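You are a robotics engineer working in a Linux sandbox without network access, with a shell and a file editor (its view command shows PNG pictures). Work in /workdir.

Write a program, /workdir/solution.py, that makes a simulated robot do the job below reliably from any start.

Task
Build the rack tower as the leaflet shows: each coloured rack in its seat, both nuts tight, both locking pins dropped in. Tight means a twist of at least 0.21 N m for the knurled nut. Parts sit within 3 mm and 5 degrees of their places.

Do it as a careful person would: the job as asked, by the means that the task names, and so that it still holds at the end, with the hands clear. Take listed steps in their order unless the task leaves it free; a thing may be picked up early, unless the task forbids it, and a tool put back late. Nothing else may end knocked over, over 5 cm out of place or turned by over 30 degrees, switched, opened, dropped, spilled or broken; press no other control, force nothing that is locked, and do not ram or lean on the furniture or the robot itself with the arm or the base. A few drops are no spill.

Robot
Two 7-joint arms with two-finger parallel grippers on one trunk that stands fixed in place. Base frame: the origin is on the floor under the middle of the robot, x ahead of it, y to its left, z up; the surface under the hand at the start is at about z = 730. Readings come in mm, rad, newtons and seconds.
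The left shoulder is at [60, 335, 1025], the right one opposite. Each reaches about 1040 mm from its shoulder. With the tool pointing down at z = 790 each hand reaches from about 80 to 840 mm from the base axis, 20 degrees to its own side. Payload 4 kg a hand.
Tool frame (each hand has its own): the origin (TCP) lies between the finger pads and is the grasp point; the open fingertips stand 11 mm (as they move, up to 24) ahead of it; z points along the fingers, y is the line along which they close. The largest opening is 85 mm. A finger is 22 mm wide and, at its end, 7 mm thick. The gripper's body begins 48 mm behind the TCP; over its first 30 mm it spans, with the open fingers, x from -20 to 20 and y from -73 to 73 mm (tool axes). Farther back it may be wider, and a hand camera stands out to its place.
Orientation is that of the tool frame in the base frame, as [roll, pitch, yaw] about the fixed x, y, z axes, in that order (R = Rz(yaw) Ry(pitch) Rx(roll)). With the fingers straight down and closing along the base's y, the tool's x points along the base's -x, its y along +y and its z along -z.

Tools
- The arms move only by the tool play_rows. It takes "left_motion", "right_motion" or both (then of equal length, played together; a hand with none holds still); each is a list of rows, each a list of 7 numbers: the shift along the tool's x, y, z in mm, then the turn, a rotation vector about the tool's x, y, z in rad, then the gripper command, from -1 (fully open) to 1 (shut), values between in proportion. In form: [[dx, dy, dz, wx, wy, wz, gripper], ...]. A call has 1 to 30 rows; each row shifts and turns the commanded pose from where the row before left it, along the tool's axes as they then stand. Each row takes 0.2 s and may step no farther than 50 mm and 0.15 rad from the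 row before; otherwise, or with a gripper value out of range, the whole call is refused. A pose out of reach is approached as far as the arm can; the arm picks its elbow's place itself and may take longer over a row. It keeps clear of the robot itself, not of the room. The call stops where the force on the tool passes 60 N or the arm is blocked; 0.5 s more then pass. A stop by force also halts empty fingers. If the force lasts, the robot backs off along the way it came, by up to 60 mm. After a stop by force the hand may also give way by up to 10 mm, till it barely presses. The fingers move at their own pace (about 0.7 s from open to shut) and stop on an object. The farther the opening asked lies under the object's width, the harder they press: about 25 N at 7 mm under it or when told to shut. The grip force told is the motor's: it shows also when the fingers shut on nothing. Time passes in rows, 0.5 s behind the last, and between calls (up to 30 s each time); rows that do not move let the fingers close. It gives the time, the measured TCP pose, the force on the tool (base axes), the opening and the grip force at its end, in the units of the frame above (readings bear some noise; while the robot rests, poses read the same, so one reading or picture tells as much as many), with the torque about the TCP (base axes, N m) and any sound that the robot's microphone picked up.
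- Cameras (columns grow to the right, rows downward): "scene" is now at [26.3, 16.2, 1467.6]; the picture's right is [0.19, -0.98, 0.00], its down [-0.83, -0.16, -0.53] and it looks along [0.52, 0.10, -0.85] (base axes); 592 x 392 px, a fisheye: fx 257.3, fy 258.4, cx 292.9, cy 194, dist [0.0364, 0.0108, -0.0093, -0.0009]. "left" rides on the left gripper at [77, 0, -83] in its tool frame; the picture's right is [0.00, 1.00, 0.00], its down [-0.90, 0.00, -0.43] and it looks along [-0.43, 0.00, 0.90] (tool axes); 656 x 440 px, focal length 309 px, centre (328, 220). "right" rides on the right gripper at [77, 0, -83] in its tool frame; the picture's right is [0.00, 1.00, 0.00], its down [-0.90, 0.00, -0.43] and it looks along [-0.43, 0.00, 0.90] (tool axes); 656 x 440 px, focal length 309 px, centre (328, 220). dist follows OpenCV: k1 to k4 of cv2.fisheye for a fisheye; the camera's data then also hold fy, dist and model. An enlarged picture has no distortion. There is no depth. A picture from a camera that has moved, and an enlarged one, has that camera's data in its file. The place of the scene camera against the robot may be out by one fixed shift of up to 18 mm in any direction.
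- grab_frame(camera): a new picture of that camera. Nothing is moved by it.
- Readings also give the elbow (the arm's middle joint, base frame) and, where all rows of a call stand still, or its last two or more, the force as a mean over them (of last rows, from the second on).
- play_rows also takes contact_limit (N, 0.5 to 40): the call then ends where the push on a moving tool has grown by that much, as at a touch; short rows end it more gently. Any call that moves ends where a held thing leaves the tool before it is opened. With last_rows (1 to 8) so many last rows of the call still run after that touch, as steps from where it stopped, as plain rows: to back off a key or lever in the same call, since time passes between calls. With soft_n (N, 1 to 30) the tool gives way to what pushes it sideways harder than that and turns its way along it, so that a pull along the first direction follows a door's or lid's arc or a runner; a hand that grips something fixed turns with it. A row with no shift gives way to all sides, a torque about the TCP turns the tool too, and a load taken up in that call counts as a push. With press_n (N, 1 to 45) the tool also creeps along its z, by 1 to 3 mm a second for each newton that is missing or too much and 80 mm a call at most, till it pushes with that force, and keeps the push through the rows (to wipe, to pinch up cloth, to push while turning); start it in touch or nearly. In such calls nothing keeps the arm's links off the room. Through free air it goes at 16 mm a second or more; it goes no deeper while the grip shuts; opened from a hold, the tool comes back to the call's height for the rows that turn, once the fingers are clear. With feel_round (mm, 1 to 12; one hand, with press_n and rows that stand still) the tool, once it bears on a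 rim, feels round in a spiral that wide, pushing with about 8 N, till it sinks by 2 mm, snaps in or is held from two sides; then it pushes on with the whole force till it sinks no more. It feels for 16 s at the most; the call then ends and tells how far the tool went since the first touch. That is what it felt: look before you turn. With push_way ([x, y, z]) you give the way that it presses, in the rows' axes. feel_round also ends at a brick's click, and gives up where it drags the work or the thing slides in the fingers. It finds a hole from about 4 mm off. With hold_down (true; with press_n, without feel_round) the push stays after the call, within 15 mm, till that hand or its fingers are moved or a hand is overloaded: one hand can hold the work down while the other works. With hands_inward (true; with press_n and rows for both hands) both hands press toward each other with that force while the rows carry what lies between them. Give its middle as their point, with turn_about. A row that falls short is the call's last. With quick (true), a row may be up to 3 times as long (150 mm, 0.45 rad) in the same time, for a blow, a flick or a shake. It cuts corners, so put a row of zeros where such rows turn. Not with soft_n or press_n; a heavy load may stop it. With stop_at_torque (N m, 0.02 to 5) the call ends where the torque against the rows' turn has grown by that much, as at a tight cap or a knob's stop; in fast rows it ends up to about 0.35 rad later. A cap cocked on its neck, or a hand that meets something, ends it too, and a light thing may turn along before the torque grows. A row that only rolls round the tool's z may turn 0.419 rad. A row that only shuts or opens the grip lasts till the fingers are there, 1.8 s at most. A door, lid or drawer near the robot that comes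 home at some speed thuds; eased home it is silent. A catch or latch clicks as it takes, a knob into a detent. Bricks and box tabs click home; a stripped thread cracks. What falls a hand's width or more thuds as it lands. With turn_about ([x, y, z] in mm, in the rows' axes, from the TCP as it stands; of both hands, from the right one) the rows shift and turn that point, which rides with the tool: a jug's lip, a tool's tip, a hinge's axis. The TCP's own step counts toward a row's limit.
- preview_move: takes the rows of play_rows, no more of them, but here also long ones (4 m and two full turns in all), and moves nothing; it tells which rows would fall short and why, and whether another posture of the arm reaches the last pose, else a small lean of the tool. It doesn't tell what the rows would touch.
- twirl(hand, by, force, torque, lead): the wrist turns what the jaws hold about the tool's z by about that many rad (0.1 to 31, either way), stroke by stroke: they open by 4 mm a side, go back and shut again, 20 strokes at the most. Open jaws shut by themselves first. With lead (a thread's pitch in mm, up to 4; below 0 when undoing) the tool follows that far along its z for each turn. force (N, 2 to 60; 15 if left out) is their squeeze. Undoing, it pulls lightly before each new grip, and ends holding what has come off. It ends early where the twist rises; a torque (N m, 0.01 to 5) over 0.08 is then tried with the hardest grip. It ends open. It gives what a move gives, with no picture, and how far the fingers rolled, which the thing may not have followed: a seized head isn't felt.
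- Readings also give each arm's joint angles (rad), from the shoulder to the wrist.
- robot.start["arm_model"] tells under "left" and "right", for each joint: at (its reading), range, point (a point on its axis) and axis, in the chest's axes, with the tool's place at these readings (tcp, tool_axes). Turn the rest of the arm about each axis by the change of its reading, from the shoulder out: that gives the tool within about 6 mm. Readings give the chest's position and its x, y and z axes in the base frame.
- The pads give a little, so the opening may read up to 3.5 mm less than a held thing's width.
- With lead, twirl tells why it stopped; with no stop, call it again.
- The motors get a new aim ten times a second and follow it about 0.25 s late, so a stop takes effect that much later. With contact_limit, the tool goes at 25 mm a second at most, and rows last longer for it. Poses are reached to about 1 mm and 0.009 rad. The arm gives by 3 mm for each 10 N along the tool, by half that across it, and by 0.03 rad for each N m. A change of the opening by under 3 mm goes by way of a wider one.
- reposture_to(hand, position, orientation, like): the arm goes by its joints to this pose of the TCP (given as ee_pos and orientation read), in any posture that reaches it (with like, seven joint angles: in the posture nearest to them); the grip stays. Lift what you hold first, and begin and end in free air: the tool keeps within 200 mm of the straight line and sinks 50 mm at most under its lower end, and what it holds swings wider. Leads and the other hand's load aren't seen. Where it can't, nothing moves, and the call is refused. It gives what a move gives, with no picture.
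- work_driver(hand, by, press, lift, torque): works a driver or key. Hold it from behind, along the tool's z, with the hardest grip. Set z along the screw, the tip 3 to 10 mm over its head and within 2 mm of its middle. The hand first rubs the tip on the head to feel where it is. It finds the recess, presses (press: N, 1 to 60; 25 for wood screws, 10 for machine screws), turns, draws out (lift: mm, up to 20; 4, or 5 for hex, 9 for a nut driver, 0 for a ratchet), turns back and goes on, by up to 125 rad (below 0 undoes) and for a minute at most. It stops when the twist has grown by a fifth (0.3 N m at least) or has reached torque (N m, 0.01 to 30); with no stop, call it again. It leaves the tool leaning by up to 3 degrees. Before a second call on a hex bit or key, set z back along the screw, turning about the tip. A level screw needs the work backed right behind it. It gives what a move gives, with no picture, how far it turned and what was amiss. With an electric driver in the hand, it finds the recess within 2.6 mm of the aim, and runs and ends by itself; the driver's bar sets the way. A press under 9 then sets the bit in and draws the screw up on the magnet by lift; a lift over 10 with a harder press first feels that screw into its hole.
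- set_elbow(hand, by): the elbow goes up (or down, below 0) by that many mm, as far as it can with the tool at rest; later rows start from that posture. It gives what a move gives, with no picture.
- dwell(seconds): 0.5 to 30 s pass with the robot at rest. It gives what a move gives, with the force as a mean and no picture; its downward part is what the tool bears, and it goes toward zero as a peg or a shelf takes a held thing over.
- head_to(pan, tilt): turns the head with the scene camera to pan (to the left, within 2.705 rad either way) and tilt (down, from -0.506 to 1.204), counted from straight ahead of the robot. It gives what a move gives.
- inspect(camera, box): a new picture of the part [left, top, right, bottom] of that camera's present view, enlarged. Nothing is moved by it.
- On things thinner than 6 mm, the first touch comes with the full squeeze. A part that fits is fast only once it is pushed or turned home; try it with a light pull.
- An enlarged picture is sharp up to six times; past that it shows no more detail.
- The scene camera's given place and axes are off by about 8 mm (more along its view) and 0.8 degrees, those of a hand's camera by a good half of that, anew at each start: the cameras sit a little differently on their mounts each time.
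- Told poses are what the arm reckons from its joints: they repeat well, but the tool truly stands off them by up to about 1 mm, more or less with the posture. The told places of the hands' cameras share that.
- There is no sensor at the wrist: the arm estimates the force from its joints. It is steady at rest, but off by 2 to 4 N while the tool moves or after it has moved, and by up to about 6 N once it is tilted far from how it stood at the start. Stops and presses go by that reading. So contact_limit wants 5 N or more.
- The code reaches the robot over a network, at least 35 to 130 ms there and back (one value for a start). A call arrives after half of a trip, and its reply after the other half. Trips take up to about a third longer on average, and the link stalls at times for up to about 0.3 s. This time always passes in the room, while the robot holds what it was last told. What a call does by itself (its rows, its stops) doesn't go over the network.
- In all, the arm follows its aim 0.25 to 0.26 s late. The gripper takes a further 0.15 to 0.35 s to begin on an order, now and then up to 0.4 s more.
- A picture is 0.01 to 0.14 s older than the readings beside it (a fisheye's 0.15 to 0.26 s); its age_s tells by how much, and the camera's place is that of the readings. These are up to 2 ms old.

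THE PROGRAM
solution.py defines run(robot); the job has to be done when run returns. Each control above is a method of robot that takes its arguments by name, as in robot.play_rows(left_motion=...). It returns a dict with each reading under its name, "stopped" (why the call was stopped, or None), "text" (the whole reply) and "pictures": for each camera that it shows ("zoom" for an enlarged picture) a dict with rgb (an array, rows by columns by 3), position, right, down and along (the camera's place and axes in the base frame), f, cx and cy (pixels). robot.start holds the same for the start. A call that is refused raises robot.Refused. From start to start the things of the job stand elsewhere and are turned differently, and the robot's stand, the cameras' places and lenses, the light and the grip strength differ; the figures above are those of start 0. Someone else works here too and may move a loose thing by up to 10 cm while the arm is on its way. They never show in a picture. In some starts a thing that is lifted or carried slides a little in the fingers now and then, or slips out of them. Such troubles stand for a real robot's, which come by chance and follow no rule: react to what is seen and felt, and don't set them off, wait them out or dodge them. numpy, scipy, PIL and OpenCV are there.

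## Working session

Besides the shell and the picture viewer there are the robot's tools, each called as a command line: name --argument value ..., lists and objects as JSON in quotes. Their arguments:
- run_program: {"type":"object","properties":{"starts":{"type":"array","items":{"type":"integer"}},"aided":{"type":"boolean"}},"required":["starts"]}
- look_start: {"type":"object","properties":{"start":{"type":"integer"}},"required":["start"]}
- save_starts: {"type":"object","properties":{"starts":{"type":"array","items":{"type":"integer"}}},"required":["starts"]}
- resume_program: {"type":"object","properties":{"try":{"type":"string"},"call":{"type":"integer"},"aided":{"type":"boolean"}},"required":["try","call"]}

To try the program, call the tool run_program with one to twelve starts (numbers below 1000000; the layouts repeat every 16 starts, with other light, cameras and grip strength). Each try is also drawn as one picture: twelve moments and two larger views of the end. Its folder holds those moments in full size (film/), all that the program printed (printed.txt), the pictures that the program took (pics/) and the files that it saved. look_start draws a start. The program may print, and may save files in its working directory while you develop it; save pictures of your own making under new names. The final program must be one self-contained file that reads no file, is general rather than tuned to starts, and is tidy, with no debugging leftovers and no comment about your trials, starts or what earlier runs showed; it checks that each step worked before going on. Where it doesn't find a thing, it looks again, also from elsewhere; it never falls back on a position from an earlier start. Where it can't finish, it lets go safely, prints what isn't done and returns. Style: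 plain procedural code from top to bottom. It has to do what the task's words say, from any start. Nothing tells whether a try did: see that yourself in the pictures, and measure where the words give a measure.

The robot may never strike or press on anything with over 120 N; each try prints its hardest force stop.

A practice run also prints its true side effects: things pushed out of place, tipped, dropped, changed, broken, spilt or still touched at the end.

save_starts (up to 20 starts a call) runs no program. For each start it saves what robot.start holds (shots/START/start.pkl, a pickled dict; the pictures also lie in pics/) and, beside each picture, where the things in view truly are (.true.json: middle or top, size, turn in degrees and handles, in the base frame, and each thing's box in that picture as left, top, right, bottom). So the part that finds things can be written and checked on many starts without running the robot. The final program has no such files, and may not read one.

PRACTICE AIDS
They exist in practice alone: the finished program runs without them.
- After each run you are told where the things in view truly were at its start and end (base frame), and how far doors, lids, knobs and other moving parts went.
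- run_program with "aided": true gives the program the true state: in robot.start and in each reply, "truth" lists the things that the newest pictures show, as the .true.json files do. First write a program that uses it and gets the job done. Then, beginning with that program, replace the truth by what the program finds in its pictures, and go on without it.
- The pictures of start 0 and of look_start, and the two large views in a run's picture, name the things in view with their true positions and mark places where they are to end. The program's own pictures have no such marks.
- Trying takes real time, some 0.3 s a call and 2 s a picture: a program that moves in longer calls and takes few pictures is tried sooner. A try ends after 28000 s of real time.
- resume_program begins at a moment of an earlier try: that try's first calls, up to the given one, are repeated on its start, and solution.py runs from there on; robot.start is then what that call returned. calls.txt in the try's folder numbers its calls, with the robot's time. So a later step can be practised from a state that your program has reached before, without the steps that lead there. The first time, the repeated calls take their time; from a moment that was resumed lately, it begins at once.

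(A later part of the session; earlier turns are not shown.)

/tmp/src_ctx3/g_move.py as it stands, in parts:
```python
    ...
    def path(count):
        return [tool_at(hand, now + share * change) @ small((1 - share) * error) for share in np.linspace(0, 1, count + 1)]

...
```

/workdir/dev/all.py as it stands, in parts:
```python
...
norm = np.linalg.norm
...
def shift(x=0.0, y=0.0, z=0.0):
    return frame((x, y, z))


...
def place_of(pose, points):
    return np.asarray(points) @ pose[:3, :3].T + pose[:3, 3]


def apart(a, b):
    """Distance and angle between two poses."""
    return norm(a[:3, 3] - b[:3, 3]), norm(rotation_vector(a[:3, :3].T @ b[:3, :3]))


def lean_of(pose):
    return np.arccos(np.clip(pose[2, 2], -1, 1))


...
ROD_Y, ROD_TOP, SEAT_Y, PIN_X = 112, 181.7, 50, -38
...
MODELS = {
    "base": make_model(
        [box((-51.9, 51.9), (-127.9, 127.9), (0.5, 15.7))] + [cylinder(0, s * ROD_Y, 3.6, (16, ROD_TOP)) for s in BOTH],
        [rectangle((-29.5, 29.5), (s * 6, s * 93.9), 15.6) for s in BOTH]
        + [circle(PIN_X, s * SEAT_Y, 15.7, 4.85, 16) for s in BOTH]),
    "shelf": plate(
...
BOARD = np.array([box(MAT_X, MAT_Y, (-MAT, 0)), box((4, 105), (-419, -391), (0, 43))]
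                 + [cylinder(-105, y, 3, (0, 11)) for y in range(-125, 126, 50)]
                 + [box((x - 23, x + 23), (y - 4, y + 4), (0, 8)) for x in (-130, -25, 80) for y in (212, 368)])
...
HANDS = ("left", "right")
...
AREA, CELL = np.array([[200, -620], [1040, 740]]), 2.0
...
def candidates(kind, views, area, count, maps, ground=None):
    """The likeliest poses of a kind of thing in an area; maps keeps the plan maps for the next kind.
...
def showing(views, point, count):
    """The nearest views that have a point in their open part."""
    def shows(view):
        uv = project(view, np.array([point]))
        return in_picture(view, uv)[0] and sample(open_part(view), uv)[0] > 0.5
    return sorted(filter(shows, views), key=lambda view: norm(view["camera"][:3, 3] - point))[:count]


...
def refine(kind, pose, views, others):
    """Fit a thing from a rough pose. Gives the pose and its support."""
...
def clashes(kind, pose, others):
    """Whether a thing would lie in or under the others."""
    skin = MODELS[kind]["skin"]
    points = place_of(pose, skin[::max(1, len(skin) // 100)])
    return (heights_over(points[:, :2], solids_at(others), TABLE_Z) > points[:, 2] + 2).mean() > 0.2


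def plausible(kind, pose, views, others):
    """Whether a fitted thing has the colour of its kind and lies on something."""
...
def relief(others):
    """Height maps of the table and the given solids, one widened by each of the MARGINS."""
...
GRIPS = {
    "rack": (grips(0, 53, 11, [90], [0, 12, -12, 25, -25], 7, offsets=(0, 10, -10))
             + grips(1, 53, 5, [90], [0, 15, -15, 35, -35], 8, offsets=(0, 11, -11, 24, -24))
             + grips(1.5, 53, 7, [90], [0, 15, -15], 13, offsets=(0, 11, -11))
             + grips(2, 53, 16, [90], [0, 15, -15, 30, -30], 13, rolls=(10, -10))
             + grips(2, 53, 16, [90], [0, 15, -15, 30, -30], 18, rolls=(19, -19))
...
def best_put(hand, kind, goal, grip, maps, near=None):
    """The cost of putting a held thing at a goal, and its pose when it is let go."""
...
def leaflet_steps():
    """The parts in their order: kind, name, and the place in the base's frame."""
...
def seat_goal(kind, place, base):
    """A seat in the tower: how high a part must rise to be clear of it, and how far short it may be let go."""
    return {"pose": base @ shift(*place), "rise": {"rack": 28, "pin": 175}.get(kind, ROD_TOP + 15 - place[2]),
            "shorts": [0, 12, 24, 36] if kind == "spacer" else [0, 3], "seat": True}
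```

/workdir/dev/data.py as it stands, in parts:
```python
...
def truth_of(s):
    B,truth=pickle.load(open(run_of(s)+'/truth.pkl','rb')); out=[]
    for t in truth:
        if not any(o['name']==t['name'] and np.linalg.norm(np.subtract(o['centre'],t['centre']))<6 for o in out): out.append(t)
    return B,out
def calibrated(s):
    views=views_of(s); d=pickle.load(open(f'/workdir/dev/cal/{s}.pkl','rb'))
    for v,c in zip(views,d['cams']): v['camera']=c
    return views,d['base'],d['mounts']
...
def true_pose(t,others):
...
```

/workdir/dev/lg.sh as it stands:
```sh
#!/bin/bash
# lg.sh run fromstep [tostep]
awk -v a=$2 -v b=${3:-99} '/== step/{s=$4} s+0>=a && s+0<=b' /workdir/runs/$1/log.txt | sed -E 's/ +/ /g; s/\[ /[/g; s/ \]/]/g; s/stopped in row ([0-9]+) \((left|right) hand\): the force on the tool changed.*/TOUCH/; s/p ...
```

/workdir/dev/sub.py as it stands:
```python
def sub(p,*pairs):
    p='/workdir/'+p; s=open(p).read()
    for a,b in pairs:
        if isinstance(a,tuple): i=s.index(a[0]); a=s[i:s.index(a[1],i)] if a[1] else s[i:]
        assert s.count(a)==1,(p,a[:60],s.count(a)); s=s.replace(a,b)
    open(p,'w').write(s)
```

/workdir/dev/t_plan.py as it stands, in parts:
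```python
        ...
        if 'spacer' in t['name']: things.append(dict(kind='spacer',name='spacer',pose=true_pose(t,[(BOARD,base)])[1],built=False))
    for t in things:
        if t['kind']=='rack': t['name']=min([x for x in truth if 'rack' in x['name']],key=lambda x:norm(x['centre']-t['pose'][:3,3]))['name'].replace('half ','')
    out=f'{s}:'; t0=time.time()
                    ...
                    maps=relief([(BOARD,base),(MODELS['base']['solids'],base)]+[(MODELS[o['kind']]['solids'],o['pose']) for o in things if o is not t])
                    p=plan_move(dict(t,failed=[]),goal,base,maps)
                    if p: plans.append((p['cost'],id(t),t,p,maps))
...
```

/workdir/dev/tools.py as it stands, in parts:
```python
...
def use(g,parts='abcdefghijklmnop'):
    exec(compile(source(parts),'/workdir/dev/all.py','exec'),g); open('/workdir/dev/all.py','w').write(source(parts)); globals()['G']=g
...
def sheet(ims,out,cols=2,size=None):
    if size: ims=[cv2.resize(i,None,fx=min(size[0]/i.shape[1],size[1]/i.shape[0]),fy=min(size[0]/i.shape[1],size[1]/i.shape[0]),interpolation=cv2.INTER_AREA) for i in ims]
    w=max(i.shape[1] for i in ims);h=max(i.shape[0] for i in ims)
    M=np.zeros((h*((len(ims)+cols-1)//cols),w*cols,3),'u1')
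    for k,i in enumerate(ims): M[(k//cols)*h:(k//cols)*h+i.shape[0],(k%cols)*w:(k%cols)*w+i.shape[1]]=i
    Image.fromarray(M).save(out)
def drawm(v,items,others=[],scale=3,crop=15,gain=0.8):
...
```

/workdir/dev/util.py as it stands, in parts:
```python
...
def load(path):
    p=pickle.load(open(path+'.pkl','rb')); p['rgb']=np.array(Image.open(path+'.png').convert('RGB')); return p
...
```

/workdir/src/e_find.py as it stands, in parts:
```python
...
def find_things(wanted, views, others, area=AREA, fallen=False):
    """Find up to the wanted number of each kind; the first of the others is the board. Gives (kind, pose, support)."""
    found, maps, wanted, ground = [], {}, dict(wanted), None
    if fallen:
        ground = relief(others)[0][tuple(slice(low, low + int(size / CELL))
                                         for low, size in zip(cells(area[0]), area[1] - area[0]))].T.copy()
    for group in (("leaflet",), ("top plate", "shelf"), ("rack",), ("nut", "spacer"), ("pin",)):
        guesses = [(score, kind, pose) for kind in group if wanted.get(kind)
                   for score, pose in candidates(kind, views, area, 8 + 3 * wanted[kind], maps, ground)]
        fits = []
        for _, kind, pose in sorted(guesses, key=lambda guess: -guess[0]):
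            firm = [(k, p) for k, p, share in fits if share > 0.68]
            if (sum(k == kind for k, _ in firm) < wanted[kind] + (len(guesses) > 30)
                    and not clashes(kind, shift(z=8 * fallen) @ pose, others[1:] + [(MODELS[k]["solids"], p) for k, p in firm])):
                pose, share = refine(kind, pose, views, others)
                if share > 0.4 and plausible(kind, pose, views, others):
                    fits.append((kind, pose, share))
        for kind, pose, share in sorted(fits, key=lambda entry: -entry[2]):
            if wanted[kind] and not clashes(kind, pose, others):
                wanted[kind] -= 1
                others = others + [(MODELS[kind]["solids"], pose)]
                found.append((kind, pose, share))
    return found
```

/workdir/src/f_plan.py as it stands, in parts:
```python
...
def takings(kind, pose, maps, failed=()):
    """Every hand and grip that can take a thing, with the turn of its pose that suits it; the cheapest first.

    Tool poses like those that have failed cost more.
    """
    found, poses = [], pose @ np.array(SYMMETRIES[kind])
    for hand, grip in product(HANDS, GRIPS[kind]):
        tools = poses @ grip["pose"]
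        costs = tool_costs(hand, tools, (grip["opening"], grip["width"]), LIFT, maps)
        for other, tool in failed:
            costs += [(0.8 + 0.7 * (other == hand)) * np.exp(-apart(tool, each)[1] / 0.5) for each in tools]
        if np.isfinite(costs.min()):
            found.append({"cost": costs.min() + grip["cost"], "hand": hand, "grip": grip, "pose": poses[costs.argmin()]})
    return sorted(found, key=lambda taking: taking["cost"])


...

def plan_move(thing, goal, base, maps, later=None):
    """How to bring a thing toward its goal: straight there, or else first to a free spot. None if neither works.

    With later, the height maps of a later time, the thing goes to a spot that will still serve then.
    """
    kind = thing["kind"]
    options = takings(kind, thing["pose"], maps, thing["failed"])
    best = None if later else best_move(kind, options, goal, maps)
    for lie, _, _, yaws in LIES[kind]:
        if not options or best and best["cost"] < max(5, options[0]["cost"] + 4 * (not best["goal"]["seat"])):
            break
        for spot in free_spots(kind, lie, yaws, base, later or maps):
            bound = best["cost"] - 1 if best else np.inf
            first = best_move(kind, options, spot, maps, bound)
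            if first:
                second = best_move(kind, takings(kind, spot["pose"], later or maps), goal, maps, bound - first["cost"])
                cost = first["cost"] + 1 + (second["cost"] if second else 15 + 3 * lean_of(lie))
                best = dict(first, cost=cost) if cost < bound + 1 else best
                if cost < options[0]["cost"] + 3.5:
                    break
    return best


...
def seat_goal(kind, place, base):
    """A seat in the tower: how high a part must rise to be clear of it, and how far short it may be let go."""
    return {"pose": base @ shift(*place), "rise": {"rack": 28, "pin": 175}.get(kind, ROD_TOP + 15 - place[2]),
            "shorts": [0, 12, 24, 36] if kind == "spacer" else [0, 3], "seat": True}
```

```bash
cd /workdir; cat dev/t_show.py dev/t_miss.py; cat > dev/t_cmp.py <<'E'
from data import *
use(globals(),'abcdef')
for s in map(int,sys.argv[1:]):
    views,base,m=calibrated(s); B,truth=truth_of(s); f,_=pickle.load(open(f'dev/cal/f{s}.pkl','rb'))
    print(s,'base',base[:3,3])
    for t in sorted(truth,key=lambda t:t['name']):
        if 'rack' in t['name'] or 'spacer' in t['name'] or 'nut' in t['name']:
            k='rack' if 'rack' in t['name'] else 'spacer' if 'spacer' in t['name'] else 'nut'
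            c=[(norm(place_of(p,MODELS[k]['middle'])-t['centre']),sup,p) for kk,p,sup in f if kk==k]; d,sup,p=min(c,key=lambda e:e[0])
            print(' ',t['name'],t['centre'],t['tilt'],t['yaw'],f'{d:.1f} {sup:.2f}',np.degrees(lean_of(p)).round())
    print([(k,place_of(p,MODELS[k]['middle']).round(),round(sup,2)) for k,p,sup in f if k in('nut','spacer')])
E
python3 dev/t_cmp.py 1 2
```

```text
from data import *
use(globals(),'abcde')
ims=[]
for s,name in ((12,'shelf'),(6,'shelf'),(3,'top plate'),(11,'white'),(11,'pink'),(10,'white'),(6,'white')):
    views,base,m=calibrated(s); B,truth=truth_of(s); others=[(BOARD,base),(MODELS['base']['solids'],base)]
    t=[t for t in truth if name in t['name']][0]; kind,P=true_pose(t,others); P2,sup=refine(kind,P,views,others)
    vs=showing(views,P2[:3,3],6); print(s,name,t['tilt'],np.degrees(lean_of(P)).round(),np.degrees(lean_of(P2)).round(),round(sup,2),place_of(P2,MODELS[kind]['middle'])-t['centre'],len(vs))
    ims+=[drawm(v,[(MODELS[kind],P2)],others) for v in (vs*3)[:3]]
sheet(ims[:9],'view/a.png',3,(600,400)); sheet(ims[9:],'view/b.png',6,(280,280))
from data import *
use(globals(),'abcde')
ims=[]
for s in map(int,sys.argv[1:]):
    views,base,m=calibrated(s); B,truth=truth_of(s); others=[(BOARD,base),(MODELS['base']['solids'],base)]
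    f,_=pickle.load(open(f'dev/cal/f{s}.pkl','rb')); mids=[place_of(p,MODELS[k]['middle']) for k,p,_ in f]; maps={}
    for t in truth:
        if 'pin' in t['name'] or min(norm(x-t['centre']) for x in mids)<4.5: continue
        kind,P=true_pose(t,others); P2,sup=refine(kind,P,views,others); c=candidates(kind,views,AREA,730,maps,60)
        r=[(i,round(float(a),2),(place_of(p,MODELS[kind]['middle'])-t['centre']).round().tolist(),round(np.degrees(yaw_of(inv(P)@p)))) for i,(a,p) in enumerate(c) if norm((place_of(p,MODELS[kind]['middle'])-t['centre'])[:2])<25]
        vs=showing(views,P2[:3,3],6); print(s,t['name'],t['centre'],t['tilt'],'sup',round(sup,2),'views',len(vs),r[:4], 'clash',clashes(kind,P2,others+[(MODELS[k]['solids'],p) for k,p,_ in f]),plausible(kind,P2,views,others))
        ims+=[drawm(v,[(MODELS[kind],P2)],others) for v in (vs*3)[:2]]
    if sum(k=='nut' for k,_,_ in f)<2:
        for a,p in candidates('nut',views,AREA,730,maps,3):
            p2,sup=refine('nut',p,views,others); vs=showing(views,p2[:3,3],6); print(s,'nut',round(a,2),p2[:3,3].round(),round(sup,2),len(vs),clashes('nut',p2,others),plausible('nut',p2,views,others))
            if a>.95: ims+=[drawm(v,[(MODELS['nut'],p2)],others) for v in (vs*3)[:2]]
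sheet(ims,'view/a.png',8,(220,220))
1 base [520.15   80.077 738.   ]
  blue half rack [730.0, -275.0, 752.0] 0 -61.0 0.7 0.82 0.0
  green half rack [440.0, -266.0, 760.0] 0 -114.0 0.7 0.72 0.0
  pink half rack [325.0, -228.0, 760.0] 0 -92.0 0.6 0.82 0.0
  red half rack [459.0, -131.0, 760.0] 0 -153.0 0.6 0.73 0.0
  tower spacer [422.0, 366.0, 759.0] 0 -21.0 0.7 0.93 0.0
  tower spacer [380.0, 466.0, 759.0] 0 -5.0 21.3 0.55 90.0
  tower spacer [264.0, 211.0, 751.0] 0 -3.0 0.1 0.78 0.0
  tower spacer [636.0, -30.0, 759.0] 0 -139.0 0.2 0.93 0.0
  tower spacer [352.0, 155.0, 759.0] 0 158.0 0.3 0.89 0.0
  tower spacer [638.0, -297.0, 759.0] 0 -9.0 0.4 0.81 0.0
  white half rack [585.0, -235.0, 760.0] 0 -90.0 1.1 0.72 0.0
  yellow half rack [585.0, -120.0, 760.0] 0 -90.0 0.6 0.86 0.0
[('spacer', array([422., 367., 759.]), np.float64(0.93)), ('spacer', array([636., -30., 759.]), np.float64(0.93)), ('spacer', array([352., 155., 759.]), np.float64(0.89)), ('nut', array([ 324., -110.,  747.]), np.float64(0.82)), ('spacer', array([ 638., -297.,  759.]), np.float64(0.81)), ('spacer', array([264., 211., 751.]), np.float64(0.78)), ('nut', array([298., -11., 742.]), np.float64(0.74)), ('spacer', array([379., 484., 748.]), np.float64(0.55))]
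2 base [519.702 180.164 737.999]
  blue half rack [378.0, -110.0, 760.0] 0 11.0 0.8 0.70 0.0
  green half rack [375.0, -231.0, 760.0] 0 26.0 120.8 0.70 0.0
  pink half rack [359.0, 55.0, 760.0] 0 79.0 0.6 0.76 0.0
  red half rack [744.0, -107.0, 752.0] 0 -177.0 0.6 0.62 0.0
  tower spacer [449.0, 368.0, 759.0] 0 -123.0 0.6 0.97 0.0
  tower spacer [284.0, 515.0, 751.0] 0 -130.0 16.7 0.70 90.0
  tower spacer [285.0, 236.0, 751.0] 0 -176.0 1.0 0.79 0.0
  tower spacer [337.0, 288.0, 759.0] 0 18.0 0.4 0.96 0.0
  tower spacer [407.0, 232.0, 759.0] 0 155.0 0.3 0.94 0.0
  tower spacer [285.0, 87.0, 751.0] 0 -6.0 0.6 0.76 0.0
  white half rack [585.0, -135.0, 760.0] 0 -90.0 0.7 0.75 0.0
  yellow half rack [585.0, -20.0, 760.0] 0 -90.0 0.5 0.84 0.0
[('spacer', array([448., 368., 759.]), np.float64(0.97)), ('spacer', array([337., 288., 759.]), np.float64(0.96)), ('spacer', array([407., 232., 759.]), np.float64(0.94)), ('nut', array([634., 304., 747.]), np.float64(0.94)), ('nut', array([526.,  -7., 747.]), np.float64(0.86)), ('spacer', array([284., 237., 751.]), np.float64(0.79)), ('spacer', array([284.,  87., 751.]), np.float64(0.76)), ('spacer', array([280., 527., 740.]), np.float64(0.7))]
```

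```bash
cd /workdir; cat > dev/t_m2.py <<'E'
from data import *
use(globals(),'abcde')
ims=[]
for s,c in ((1,(380,466,759)),(2,(284,515,751)),(2,(375,-231,760))):
    views,base,m=calibrated(s); B,truth=truth_of(s); others=[(BOARD,base),(MODELS['base']['solids'],base)]
    t=min(truth,key=lambda t:norm(np.subtract(t['centre'],c))); kind,P=true_pose(t,others); P2,sup=refine(kind,P,views,others)
    vs=showing(views,P2[:3,3],6); print(s,t['name'],'sup',round(sup,2),'views',len(vs),place_of(P2,MODELS[kind]['middle'])-t['centre'],clashes(kind,P2,others),plausible(kind,P2,views,others))
    cs=candidates(kind,views,AREA,26,{})
    for i,(a,p) in enumerate(cs):
        if norm((place_of(p,MODELS[kind]['middle'])-t['centre'])[:2])<35:
            p2,s2=refine(kind,p,views,others); print('   ',i,round(float(a),2),(place_of(p,MODELS[kind]['middle'])-t['centre']).round(),np.degrees(lean_of(p)).round(),round(s2,2),(place_of(p2,MODELS[kind]['middle'])-t['centre']).round(),clashes(kind,p,others[1:]),clashes(kind,p2,others),plausible(kind,p2,views,others))
    ims+=[drawm(v,[(MODELS[kind],P2)],others) for v in (vs*3)[:4]]
sheet(ims,'view/a.png',4,(300,300))
E
python3 dev/t_m2.py
```

```text
1 tower spacer sup 0.72 views 3 [-0.471  5.59   0.002] False True
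    0 0.91 [  0.  12. -11.] 90.0 0.55 [ -1.  18. -11.] False False True
    18 0.61 [ 12. -10. -19.] 90.0 0.33 [13. -8. -0.] False False True
    29 0.56 [ 0.  8. -8.] 0.0 0.8 [-0.  5. -6.] False True True
2 tower spacer sup 0.91 views 3 [-1.04   0.755  0.003] False True
    3 0.78 [ 2. -5. -3.] 90.0 0.7 [ -4.  12. -11.] False False True
    7 0.74 [ -2.   7. -11.] 90.0 0.7 [ -4.  12. -11.] False False True
    16 0.65 [0. 1. 0.] 0.0 0.9 [-1.  1.  0.] False False True
2 green half rack sup 0.0 views 0 [ 0.     0.    -0.507] False True
    10 0.41 [25. 15. -8.] 0.0 0.31 [ 7.  4. -1.] False False True
```

View /workdir/view/a.png

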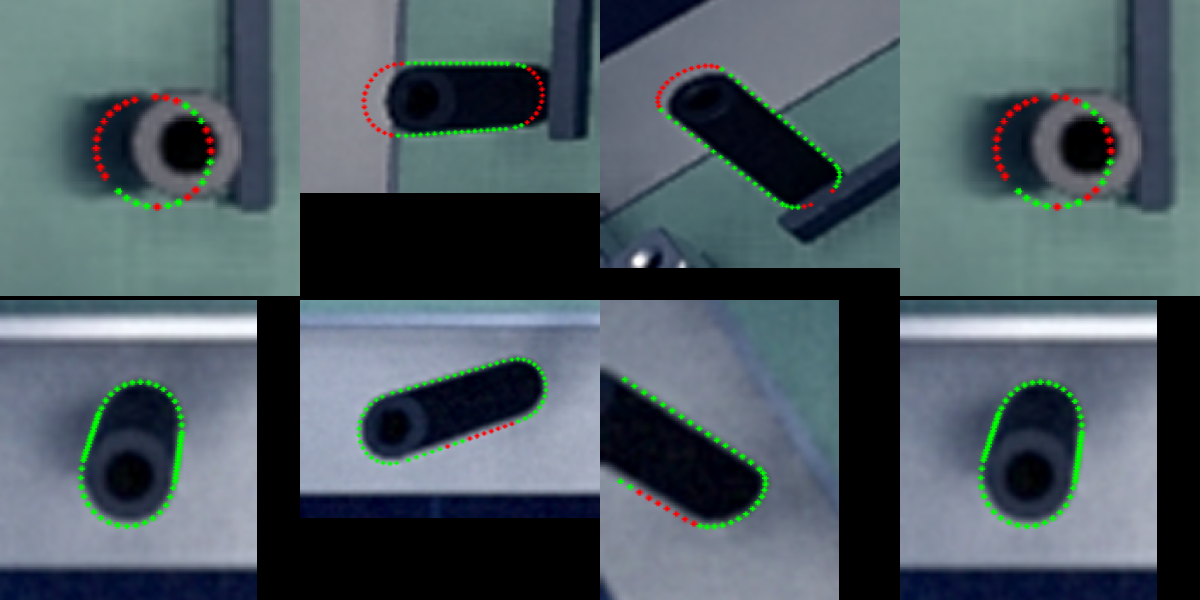

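```bash
cd /workdir; cat > /tmp/p9.py <<'E'
import sys; sys.path.insert(0,'/workdir/dev')
from data import *
use(globals(),'abcdef')
s=9
d=pickle.load(open(f'/workdir/dev/cal/{s}.pkl','rb')); base=d['base']; f,_=pickle.load(open(f'dev/cal/f{s}.pkl','rb'))
print(base[:3,3]); print([(k,p[:3,3].round(),round(sup,2)) for k,p,sup in f])
steps=leaflet_steps()
others=[(BOARD,base),(MODELS['base']['solids'],base)]+[(MODELS[k]['solids'],base@shift(*pl)) for k,n,pl in steps[:16]]+[(MODELS[k]['solids'],p) for k,p,_ in f if k=='leaflet']
maps=relief(others)
goal=seat_goal('nut',steps[16][2],base)
for h in HANDS:
    for g in GRIPS['nut'][:2]: print(h,best_put(h,'nut',goal,g,maps)[0])
E
python3 /tmp/p9.py
```

```text
[670.047 129.453 738.   ]
[('leaflet', array([875., 160., 731.]), np.float64(0.85)), ('top plate', array([828., 472., 741.]), np.float64(0.87)), ('shelf', array([540., 420., 745.]), np.float64(0.75)), ('shelf', array([645., 420., 745.]), np.float64(0.74)), ('rack', array([461., -15., 738.]), np.float64(0.84)), ('rack', array([529., 126., 738.]), np.float64(0.84)), ('rack', array([ 823., -154.,  734.]), np.float64(0.8)), ('rack', array([640., -71., 737.]), np.float64(0.74)), ('rack', array([ 677., -187.,  738.]), np.float64(0.74)), ('rack', array([ 573., -244.,  738.]), np.float64(0.73)), ('spacer', array([472., 256., 738.]), np.float64(0.97)), ('spacer', array([809., 316., 730.]), np.float64(0.95)), ('nut', array([753., 293., 738.]), np.float64(0.94)), ('spacer', array([728., -89., 738.]), np.float64(0.93)), ('spacer', array([ 469., -142.,  738.]), np.float64(0.93)), ('spacer', array([788., 111., 738.]), np.float64(0.92)), ('nut', array([769., 213., 738.]), np.float64(0.92)), ('spacer', array([434., 117., 730.]), np.float64(0.84))]
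left inf
left inf
right inf
right inf
```

```bash
cd /workdir; python3 - <<'E'
import pickle,numpy as np
for s in range(16):
    d=pickle.load(open(f'/workdir/dev/cal/{s}.pkl','rb')); b=d['base']; print(s,b[:2,3].round(),round(np.degrees(np.arctan2(b[1,0],b[0,0])),1),end=' | ')
E
W=160 dev/lg.sh 012_start5 13 19 | head -120
```

```text
0 [570.  81.] 0.1 | 1 [520.  80.] -0.0 | 2 [520. 180.] 0.0 | 3 [521. 130.] -0.0 | 4 [520.  81.] 0.0 | 5 [620.  81.] 0.1 | 6 [570.  30.] 0.0 | 7 [620.  81.] 0.1 | 8 [570.  80.] 0.1 | 9 [670. 129.] -0.0 | 10 [620.  30.] -0.0 | 11 [619.  31.] 0.0 | 12 [571. -20.] 0.0 | 13 [570.  30.] -0.1 | 14 [620. 180.] -0.0 | 15 [570. 180.] 0.1 | 683 == step 13 call 436 ('rack', 'white rack', (0, 50, 114))
683 take white rack [491 -266 737] left cost 0.0 lean [9 -9 90] seat
696 v85 track white rack [491 -266 737] [-0.5 1.2 0 0 0 -0.1] sup 0.81 true[0 -1 1] tilt 0
696 #443 c12 F [0.9 1.8 1.3] w 75.6 
703 took True w 52.8
710 v86 in_hand [0.1 -0.1 0.1 0 -0.1 0] sup 0.85 0.0s true[-1 -1 1] tilt 0
710 seat [0.59 -0.53 0]
711 #451 c10 F [1.1 2.1 1.4] w 52.8 
712 left -1.8 off [0.2 -0.2 -1.8 0 0.2 0.3]
716 v87 track white rack [621 130 851] [0.4 -0.1 -0.1 0 0 0.2] sup 0.85 true[0 -1 -1] tilt 0
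716 == step 14 call 455 ('rack', 'pink rack', (0, -50, 114))
716 take pink rack [495 -120 737] right cost 0.0 lean [0 0 90] seat
725 v88 track pink rack [495 -120 737] [-1.1 1 0 0 0 0] sup 0.81 true[1 -1 1] tilt 0
725 #462 c12 F [1.1 -0.2 2] w 75.2 
732 took True w 52.8
736 v89 in_hand [0 0 -0.1 0 0 0] sup 0.72 0.0s true[1 0 0] tilt 0
736 seat [-0.21 -0.62 0]
737 #470 c10 F [0.9 0.4 0.6] w 52.8 
739 left -2.0 off [0.4 -0.5 -2 -0.4 -0.1 0.2]
742 v90 track pink rack [621 30 851] [-0.1 -2 0 0 0 -0.2] sup 0.78 true[1 2 -1] tilt 0
742 == step 15 call 474 ('top plate', 'top plate', (0, 0, 160))
742 take top plate [700 371 745] left cost 0.0 lean [0 0 90] seat
752 v91 track top plate [700 371 745] [-0.1 -0.3 0 0 0 0] sup 0.82 true[0 0 1] tilt 0
752 #481 c12 F [1.6 0.3 1.4] w 31.8 
758 took True w 11.5
763 v92 in_hand [-0.1 -0.1 -0.2 0 0.1 -0.1] sup 0.74 0.0s true[0 0 2] tilt 0
763 seat [0 0 0]
764 #489 c10 F [0.1 2.3 4.4] w 11.5 
766 left 2.3 off [0.5 -0.3 2.3 -0.5 -0.4 0.2]
770 v93 track top plate [621 80 897] [-0.1 -1 0 0 -0.1 -0.3] sup 0.65 true[1 1 3] tilt 2
770 == step 16 call 493 ('nut', 'nut', (0, 112, 168))
770 take nut [385 37 730] left cost 0.0 lean [0 0 0] seat
781 v94 track nut [385 37 730] [0.8 0.3 0 0 0 0] sup 0.42 true[3 0 5] tilt 90
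795 STOCK 3 views 1s {}
795 took False w 85.0
795 take nut [558 -183 737] left cost 0.7 lean [0 0 0] seat
802 v98 track nut [558 -183 737] [-0.6 0 0 0 0 0] sup 0.72 
802 #516 c12 F [0.3 2.2 1.6] w 49.3 
807 took True w 30.1
812 v99 in_hand [2 0 -1.1 0 -1.9 0] sup 0.63 0.3s true[-232 -157 -197] tilt 90
812 seat [-0.32 0.33 0]
814 v100 in_hand [-0.3 0 -0.3 0 0 0] sup 0.57 0.3s true[-232 -155 -195] tilt 90
814 seat [-0.37 0.2 0]
816 #527 c10 F [0.6 1.4 2.2] w 30.1 TOUCH
818 left 8.2 off [0.3 0.6 8.2 0.2 -0.2 0]
818 #528 twirl {'hand': 'left', 'by': 31, 'lead': 1.25, 'torque': 0.32} F [2.3 1.1 0.2] w 44.4 
818 TEXT fingers rolled: 17.104 | strokes: 6
884 #529 twirl {'hand': 'left', 'by': 31, 'lead': 1.25, 'torque': 0.32} F [0.8 0.7 0.5] w 44.8 
884 TEXT fingers rolled: 12.566 | strokes: 5
944 #530 twirl {'hand': 'left', 'by': 31, 'lead': 1.25, 'torque': 0.32} F [0.5 0.8 0.3] w 44.1 the twist at the wrist rose to the torque asked for
944 TEXT fingers rolled: 8.308 | strokes: 5 | stopped: the twist at the wrist rose to the torque asked for
1001 v101 track nut [621 192 905] [-0.8 -0.7 0 0 0 0] sup 0.43 true[-231 -155 -170] tilt 90
1001 == step 17 call 534 ('nut', 'nut', (0, -112, 168))
1001 take nut [399 38 745] right cost 4.4 lean [0 -50 0] relay [461 30 737]
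1013 v102 track nut [399 38 745] [-1.8 0.6 0 -3.4 -0.2 -0.7] sup 0.54 
1013 #541 c12 F [2 -0.8 2.3] w 45.1 
1019 took True w 29.7
1028 v103 in_hand [2.4 0.1 -1.1 0 -1.7 0] sup 0.40 0.3s true[1 0 -1] tilt 0
1035 v104 in_hand [-1.3 0.1 1.8 0 0.3 0] sup 0.62 0.3s true[0 0 1] tilt 89
1036 #555 c10 F [0.4 -0.1 2.2] w 29.7 
1038 left -0.3 off [0.7 -0.1 -0.3 -0.1 -0.1 0.2]
1042 v105 track nut [461 19 752] [1 0.8 -0.2 0.2 -9.2 1.9] sup 0.62 
1042 take nut [462 20 752] left cost 4.3 lean [0 -50 0] relay [461 30 737]
1053 v106 track nut [462 20 752] [-0.5 -0.5 0 -0.1 3.4 -1.2] sup 0.59 
1053 #566 c12 F [0.8 0.4 0.3] w 45.8 
1059 took True w 30.1
1065 v107 in_hand [0.2 -0.1 -2.1 0 -2.3 0] sup 0.41 0.3s 
1073 v108 in_hand [0.1 0 0.1 0 0 0] sup 0.62 0.3s 
1075 #578 c10 F [0.6 -0.4 3.5] w 30.1 TOUCH
1078 left 1.0 off [-0.4 -0.2 1 0.1 0.2 -0.1]
1081 v109 track nut [461 19 752] [-1.4 -1 -0.2 0.1 -9.2 0.7] sup 0.61 
1081 take nut [459 18 752] left cost 4.3 lean [0 -50 0] relay [461 30 737]
1084 v110 track nut [459 18 752] [-0.2 -0.2 0 0 3.4 -0.5] sup 0.65 
1084 #587 c12 F [-0.6 0.8 1.2] w 45.5 
1090 took True w 29.7
1096 v111 in_hand [-0.5 -0.1 -0.6 0 -0.3 0] sup 0.35 0.3s 
1097 #595 c10 F [1.6 0.7 2.2] w 29.7 
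1099 left -0.1 off [-0.8 -0.1 -0.1 0.2 0.4 -0.3]
1102 v112 track nut [461 30 737] [-1.5 -1.9 0 0 0 0] sup 0.37 
1102 take nut [459 28 737] right cost 0.0 lean [0 0 0] seat
1115 v113 track nut [459 28 737] [0.1 1.6 0 0 0 0] sup 0.54 true[0 -1 1] tilt 0
1115 #606 c12 F [0.5 0.7 1.3] w 49.7 
1121 took True w 29.7
1126 v114 in_hand [-0.7 0 -1 0 -0.3 0] sup 0.45 0.4s 
1126 seat [0.06 0.6 0]
1127 #614 c10 F [0.7 0.2 1.2] w 29.7 TOUCH
1129 left 8.1 off [0 -0.6 8.1 0.3 -0.1 0.2]
1129 #615 twirl {'hand': 'right', 'by': 31, 'lead': 1.25, 'torque': 0.32} F [0.9 0.2 1.6] w 44.1 
1129 TEXT fingers rolled: 17.802 | strokes: 6
1195 #616 twirl {'hand': 'right', 'by': 31, 'lead': 1.25, 'torque': 0.32} F [0.7 0.1 0] w 44.1 
1195 TEXT fingers rolled: 12.741 | strokes: 5
1256 #617 twirl {'hand': 'right', 'by': 31, 'lead': 1.25, 'torque': 0.32} F [1.2 -0.1 0.7] w 44.1 the twist at the wrist rose to the torque asked for
1256 TEXT fingers rolled: 7.4 | strokes: 5 | stopped: the twist at the wrist rose to the torque asked for
1311 v115 track nut [621 -32 905] [-0.8 -1.2 0 0 0 0] sup 0.59 true[0 1 1] tilt 0
1311 == step 18 call 621 ('pin', 'pin', (-38, 50, 8))
1311 take pin [706 -324 743] right cost 0.2 lean [0 -24 0] seat
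1315 v116 track pin [706 -324 743] [-1.7 -1.6 0 -0.2 0 -0.5] sup 0.33 true[1 1 -1] tilt 1
1326 STOCK 3 views 1s {}
1326 took False w 85.0
1326 take pin [646 -325 743] right cost 0.2 lean [0 -24 0] seat
1331 v120 track pin [646 -325 743] [-0.6 1 0 0.7 0.1 3.2] sup 0.62 true[-1 1 -1] tilt 1
1331 #642 c12 F [1 -1.1 3.3] w 35.7 
1337 took True w 16.1
1343 v121 in_hand [0.4 0.2 0.9 -0.1 -1.6 -0.1] sup 0.77 0.5s true[2 0 0] tilt 0
1343 seat [0.92 -0.79 0]
1344 #650 c10 F [1.1 -0.3 2.5] w 16.1 TOUCH
1346 left 160.4 off [2 0.6 160.4 0.2 -0.1 0]
1349 v122 in_hand [-0.1 0.1 -0.1 0 -0.1 0] sup 0.79 0.0s true[0 1 -1] tilt 1
1349 seat [0.78 -0.54 0]
1350 #656 c10 F [1.1 -1.6 5.8] w 16.1 
1358 left 0.2 off [-0.6 0.4 0.2 0.1 -0.1 0]
1361 v123 track pin [583 130 745] [0.3 -0.7 0 0 0 0] sup 0.70 true[-1 0 0] tilt 0
1361 == step 19 call 660 ('pin', 'pin', (-38, -50, 8))
1361 take pin [708 -324 742] right cost 0.0 lean [0 -12 0] seat
1366 v124 track pin [708 -324 742] [-1.2 -0.4 0 0 0 -0.2] sup 0.73 true[-1 1 0] tilt 1
1366 #665 c12 F [1 -0.2 0.6] w 35.7 
1372 took True w 16.1
1377 v125 in_hand [-0.1 0.3 0 -0.2 0 0] sup 0.78 0.0s true[0 0 1] tilt 0
1377 seat [1.14 -0.35 0]
1380 v126 in_hand [0 0.2 0 -0.1 -0.2 0] sup 0.86 0.0s true[0 0 1] tilt 0
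```

```bash
cd /workdir; cp -r src /tmp/src_ctx4; cat > /tmp/e1.py <<'E'
import sys; sys.path.insert(0,'/workdir/dev')
from sub import sub
sub('src/e_find.py',
 ('firm = [(k, p) for k, p, share in fits if share > 0.68]',
  'firm = [(k, p) for k, p, share in fits if share > (0.8 if MODELS[k]["paint"] == "dark" else 0.68)]'))
sub('src/f_plan.py',
 (('    Tool poses like those that have failed','    """\n    found, poses'),'    Tool poses like those that have failed, each given with its hand, cost more.\n'),
 ('''        for other, tool in failed:
            costs += [(0.8 + 0.7 * (other == hand)) * np.exp(-apart(tool, each)[1] / 0.5) for each in tools]
''','''        for other, tool in failed:
            gaps = np.array([apart(tool, each) for each in tools])
            costs += (0.8 + 0.7 * (other == hand)) * np.exp(-gaps[:, 1] / 0.5) * (gaps[:, 0] < 40)
'''),
 ('def plan_move(thing, goal, base, maps, later=None):','def plan_move(kind, pose, goal, base, maps, failed, later=None):'),
 ('''    kind = thing["kind"]
    options = takings(kind, thing["pose"], maps, thing["failed"])
''','''    options = takings(kind, pose, maps, failed)
'''),
 ('''    return {"pose": base @ shift(*place), "rise": {"rack": 28, "pin": 175}.get(kind, ROD_TOP + 15 - place[2]),
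            "shorts": [0, 12, 24, 36] if kind == "spacer" else [0, 3], "seat": True}
''','''    rise = {"rack": 28, "pin": 175, "nut": ROD_TOP + 8 - place[2]}.get(kind, ROD_TOP + 15 - place[2])
    return {"pose": base @ shift(*place), "rise": rise, "seat": True,
            "shorts": [0, 12, 24, 36] if kind == "spacer" else [0] if kind == "nut" else [0, 3]}
'''))
sub('dev/t_plan.py',('plan_move(dict(t,failed=[]),goal,base,maps)',"plan_move(kind,t['pose'],goal,base,maps,[])"),
 ("    for t in things:\n        if t['kind']=='rack'","    for t in truth:\n        if 'rack' in t['name'] and min(norm(place_of(o['pose'],(0,0,22))-t['centre']) for o in things if o['kind']=='rack')>20: things.append(dict(kind='rack',name='rack',pose=true_pose(t,[(BOARD,base)])[1],built=False))\n    for t in things:\n        if t['kind']=='rack'"))
E
python3 /tmp/e1.py; dev/par.sh dev/t_plan.py 2 3 4 5 6 7 9 10; grep -h "  left " runs/012_*/log.txt | awk '{print int($3+100.5)-100}' | sort -n | uniq -c | tr '\n' ';'; grep -h -B4 -E "  left ([2-9][0-9]|1[0-9][0-9]|[3-7])\." runs/012_*/log.txt | cut -c1-150 | head -80
```

```text
2: spL1.4/55 spR1.3/55 blR0.0 reR0.5 shL0.1 spR1.4/55 spR1.1/55 yeR0.8 grL0.1 shL0.0 spL0.1/0 spR0.0/0 whL0.1 piR0.1 toL0.5 nuL0.0 nuL0.5 piR0.2 piR0.0 3s
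3: spR1.5/55 spL1.4/55 blR0.0 reR0.1 shL0.0 spR1.3/55 spR1.7/68 yeR0.2 grL0.1 shL0.1 spR0.2/25 spR0.2/0 whR0.1 piL0.1 toL0.7 nuR1.0> nuL0.0 nuR0.0 piR0.2 piR0.0 4s
4: spR1.0/55 spR1.5/55 blL0.1 reL0.1 shL0.6 spR1.3/55 spR1.3/55 yeR0.1 grR0.0 shL0.0 spR0.2/25 spR2.5/55 whL0.1 piL0.1 toL0.0 nuL0.0 nuR0.0 piR0.0 piR0.0 4s
5: spR2.0/25+12 spL1.7/55 blR3.7> blR0.1 reR3.2> reL0.1 shL0.0 spR1.5/25 spR1.3/55 yeR0.1 grL0.1 shL0.0 spL0.7/25 spR0.0/0 whL0.0 piL0.1 toL0.0 nuL0.7 nuR4.2> nuR0.0 piR0.2 piR0.0 5s
6: spL1.5/55 spL1.4/55 blR0.1 reR0.1 shL0.0 spL1.4/55 spR1.1/55 yeR0.6 grR0.0 shL0.0 spL3.0/68 spR3.6/68 whR0.1 piR0.1 toL0.0 nuL0.1 nuL0.2 piR0.0 piR0.0 4s
7: spL1.3/55 spL1.4/55 blR0.2 reL0.1 shL0.0 spL1.4/25 spL1.4/25 yeR0.2 grL0.4+3 shL0.0 spL0.0/0 spL2.4/68 whR0.3 piL0.1 toL2.2> toL0.0 nuL1.3 nuR0.1 piR0.2 piR0.0 4s
9: spR1.6/55 spL1.5/55 blL0.4 reL1.3 shL0.0 spR1.3/55 spL1.3/55 yeL0.0 grR1.2+3 shL0.0 spL0.0/0 spL0.3/15 whR3.8> whL0.1 piL0.2 toL1.4> toL0.0 nuL0.0 nuL1.9 piR2.0 piR0.2 4s
10: spR1.2/55 spL1.2/55 blR0.1 reR0.1 shL0.0 spR1.3/55 spL1.1/55 yeR0.1 grR0.0 shL0.0 spL1.5/55 spR4.5/90> spL1.3/55 whR0.3 piR0.1 toL1.5 nuL0.0 nuR0.0 piR0.2 piR0.0 8s
     10 -2;     19 -1;     35 0;     31 1;      9 2;      1 4;      1 6;      3 8;      1 13;      1 48;      1 50;      1 63;      1 64;      1 65;      2 104;      1 107;      1 108;      1 112;      2 113;      1 123;      1 127;      1 129;      1 130;      2 131;      2 134;      1 135;      1 138;      1 148;      1 149;      1 159;      1 160;163   seat [0.36 0.07 0.  ]
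167  v24 in_hand [-0.  -0.1 -0.1  0.  -0.1  0. ] sup 0.64 0.3s true[0. 1. 2.] tilt 5
167   seat [0.74 0.37 0.  ]
168   #105 play_rows {'contact_limit': 10} F [-0.5  0.2  2.1] w 19.9 stopped in row 2 (right hand): the force on the tool changed by as much as was as
171   left 137.7 off [ -0.8  -0.7 137.7   0.   -0.3  -0. ]
174  v25 in_hand [-0.8 -0.1  0.3  0.   1.   0.1] sup 0.72 0.4s true[ 1. -0.  3.] tilt 3
174   seat [0.52 0.28 0.  ]
176   #111 play_rows {'contact_limit': 10} F [-1.5 -1.   2.5] w 19.9 stopped in row 2 (right hand): the force on the tool changed by as much as was as
178   left 134.7 off [ -0.3  -0.6 134.7   0.3  -0.4  -0.2]
182  v26 in_hand [ 0.1 -0.   0.1  0.   0.1  0. ] sup 0.67 0.0s true[1. 1. 3.] tilt 4
182   seat [0.68 0.38 0.  ]
183   #117 play_rows {'contact_limit': 10} F [-0.9 -3.9 -0.7] w 19.9 stopped in row 2 (right hand): the force on the tool changed by as much as was as
186   left 128.5 off [ -0.6  -1.  128.5  -0.1  -0.3   0.2]
189  v27 in_hand [ 0.   0.2  0.1 -0.   0.  -0. ] sup 0.58 0.4s true[ 1. -0.  3.] tilt 3
189   seat [0.73 0.17 0.  ]
190   #123 play_rows {'contact_limit': 10} F [-0.6 -1.2  2.2] w 19.9 stopped in row 2 (right hand): the force on the tool changed by as much as was as
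193   left 123.3 off [ -0.7  -0.6 123.3   0.2  -0.2   0.3]
--
234   seat [-0.1   0.49  0.  ]
237  v34 in_hand [-0.1  0.1 -0.1 -0.  -0.  -0. ] sup 0.63 0.3s true[1. 1. 3.] tilt 5
237   seat [0.06 0.24 0.  ]
239   #157 play_rows {'contact_limit': 10} F [-4.3 -1.2 -0.3] w 19.1 stopped in row 2 (right hand): the force on the tool changed by as much as was as
242   left 133.5 off [ -0.5  -0.9 133.5   0.2  -0.2  -0.1]
--
244   seat [-0.15  0.23  0.  ]
248  v36 in_hand [-0.   0.   0.4 -0.  -0.3 -0. ] sup 0.67 0.3s true[ 1. -0.  3.] tilt 4
248   seat [-0.01  0.53  0.  ]
249   #167 play_rows {'contact_limit': 10} F [-0.7 -0.6  0.7] w 19.1 stopped in row 2 (right hand): the force on the tool changed by as much as was as
252   left 130.7 off [ -0.4  -1.  130.7   0.3  -0.5   0.2]
255  v37 in_hand [-0.4  0.1  0.3 -0.   0.8 -0. ] sup 0.68 0.3s true[1. 1. 3.] tilt 4
255   seat [-0.03  0.51  0.  ]
256   #173 play_rows {'contact_limit': 10} F [ 1.5 -1.5 -0.4] w 19.1 stopped in row 2 (right hand): the force on the tool changed by as much as was as
259   left 130.7 off [ -0.4  -0.7 130.7   0.5   0.1  -0.5]
--
776   took True w 11.5
783  v104 in_hand [ 0.1 -0.3  0.1  0.1 -0.  -0.1] sup 0.62 0.6s true[ 1. -0. -0.] tilt 1
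783   seat [0. 0. 0.]
785   #532 play_rows {'contact_limit': 10} F [ 0.2 -0.1 -1.2] w 11.5 stopped in row 1 (left hand): the force on the tool changed by as much as was ask
787   left 5.8 off [-0.3  0.5  5.8 -0.  -0.2 -0.1]
--
149   seat [-0.55 -0.41  0.  ]
151  v23 in_hand [ 0.   0.1  0.1 -0.   0.1 -0. ] sup 0.61 0.3s true[1. 1. 3.] tilt 3
151   seat [-0.26 -0.28  0.  ]
153   #100 play_rows {'contact_limit': 10} F [-2.4 -1.5 -1.5] w 19.6 stopped in row 2 (right hand): the force on the tool changed by as much as was as
156   left 126.9 off [ -0.9  -1.6 126.9  -0.1   0.    0.3]
--
377   took True w 6.0
382  v54 in_hand [ 0.2 -0.1 -1.4  0.   0.5 -0. ] sup 0.71 1.1s true[0. 0. 0.] tilt 0
382   seat [0.14 0.26 0.  ]
384   #257 play_rows {'contact_limit': 10} F [ 0.4 -2.1 -2.3] w 6.0 stopped in row 1 (left hand): the force on the tool changed by as much as was aske
386   left 103.5 off [  0.5   0.2 103.5  -0.5  -0.    0.3]
--
874   took True w 30.1
878  v81 in_hand [-1.1  0.  -1.1 -0.  -0.6 -0. ] sup 0.44 0.3s 
878   seat [-0.18 -0.01  0.  ]
879   #448 play_rows {'contact_limit': 10} F [ 0.1 -1.7  0.3] w 29.7 stopped in row 1 (right hand): the force on the tool changed by as much as was as
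881   left 7.7 off [0.5 0.4 7.7 0.  0.1 0.1]
--
189   took True w 19.8
198  v26 in_hand [ 0.3  0.2  1.  -0.  -2.  -0.1] sup 0.67 0.4s true[0. 0. 1.] tilt 0
198   seat [-0.08 -0.16  0.  ]
200   #119 play_rows {'contact_limit': 10} F [4.9 3.4 1. ] w 19.8 stopped in row 4 (left hand): the force on the tool changed by as much as was asked;
206   left 48.0 off [ 0.4 -0.5 48.  -0.1  0.   0.1]
--
338   took True w 6.1
343  v40 in_hand [-0.  0. -0. -0.  0.  0.] sup 0.55 1.2s true[0. 0. 1.] tilt 0
343   seat [-0.05 -0.01  0.  ]
345   #205 play_rows {'contact_limit': 10} F [-0.4  1.9 -1.9] w 6.1 stopped in row 1 (left hand): the force on the tool changed by as much as was aske
348   left 104.2 off [  0.5  -0.7 104.2  -0.3  -0.    0.2]
--
182   took True w 19.2
186  v26 in_hand [ 1.1 -0.2  1.3  0.  -1.7  0.1] sup 0.64 0.4s true[0. 1. 2.] tilt 0
186   seat [-0.9 -1.   0. ]
188   #118 play_rows {'contact_limit': 10} F [-0.5  0.5  0.2] w 19.2 stopped in row 1 (right hand): the force on the tool changed by as much as was as
190   left 148.8 off [ -0.2  -0.1 148.8   0.5  -0.2   0.2]
193  v27 in_hand [ 0.1 -0.1  0.5  0.  -1.   0. ] sup 0.66 0.3s true[-0.  1.  3.] tilt 1
193   seat [-0.51 -1.05  0.  ]
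194   #124 play_rows {'contact_limit': 10} F [-0.3  1.3 -0.6] w 19.2 stopped in row 1 (right hand): the force on the tool changed by as much as was as
196   left 148.3 off [  0.3   0.  148.3   0.   -0.5   0.1]
--
```

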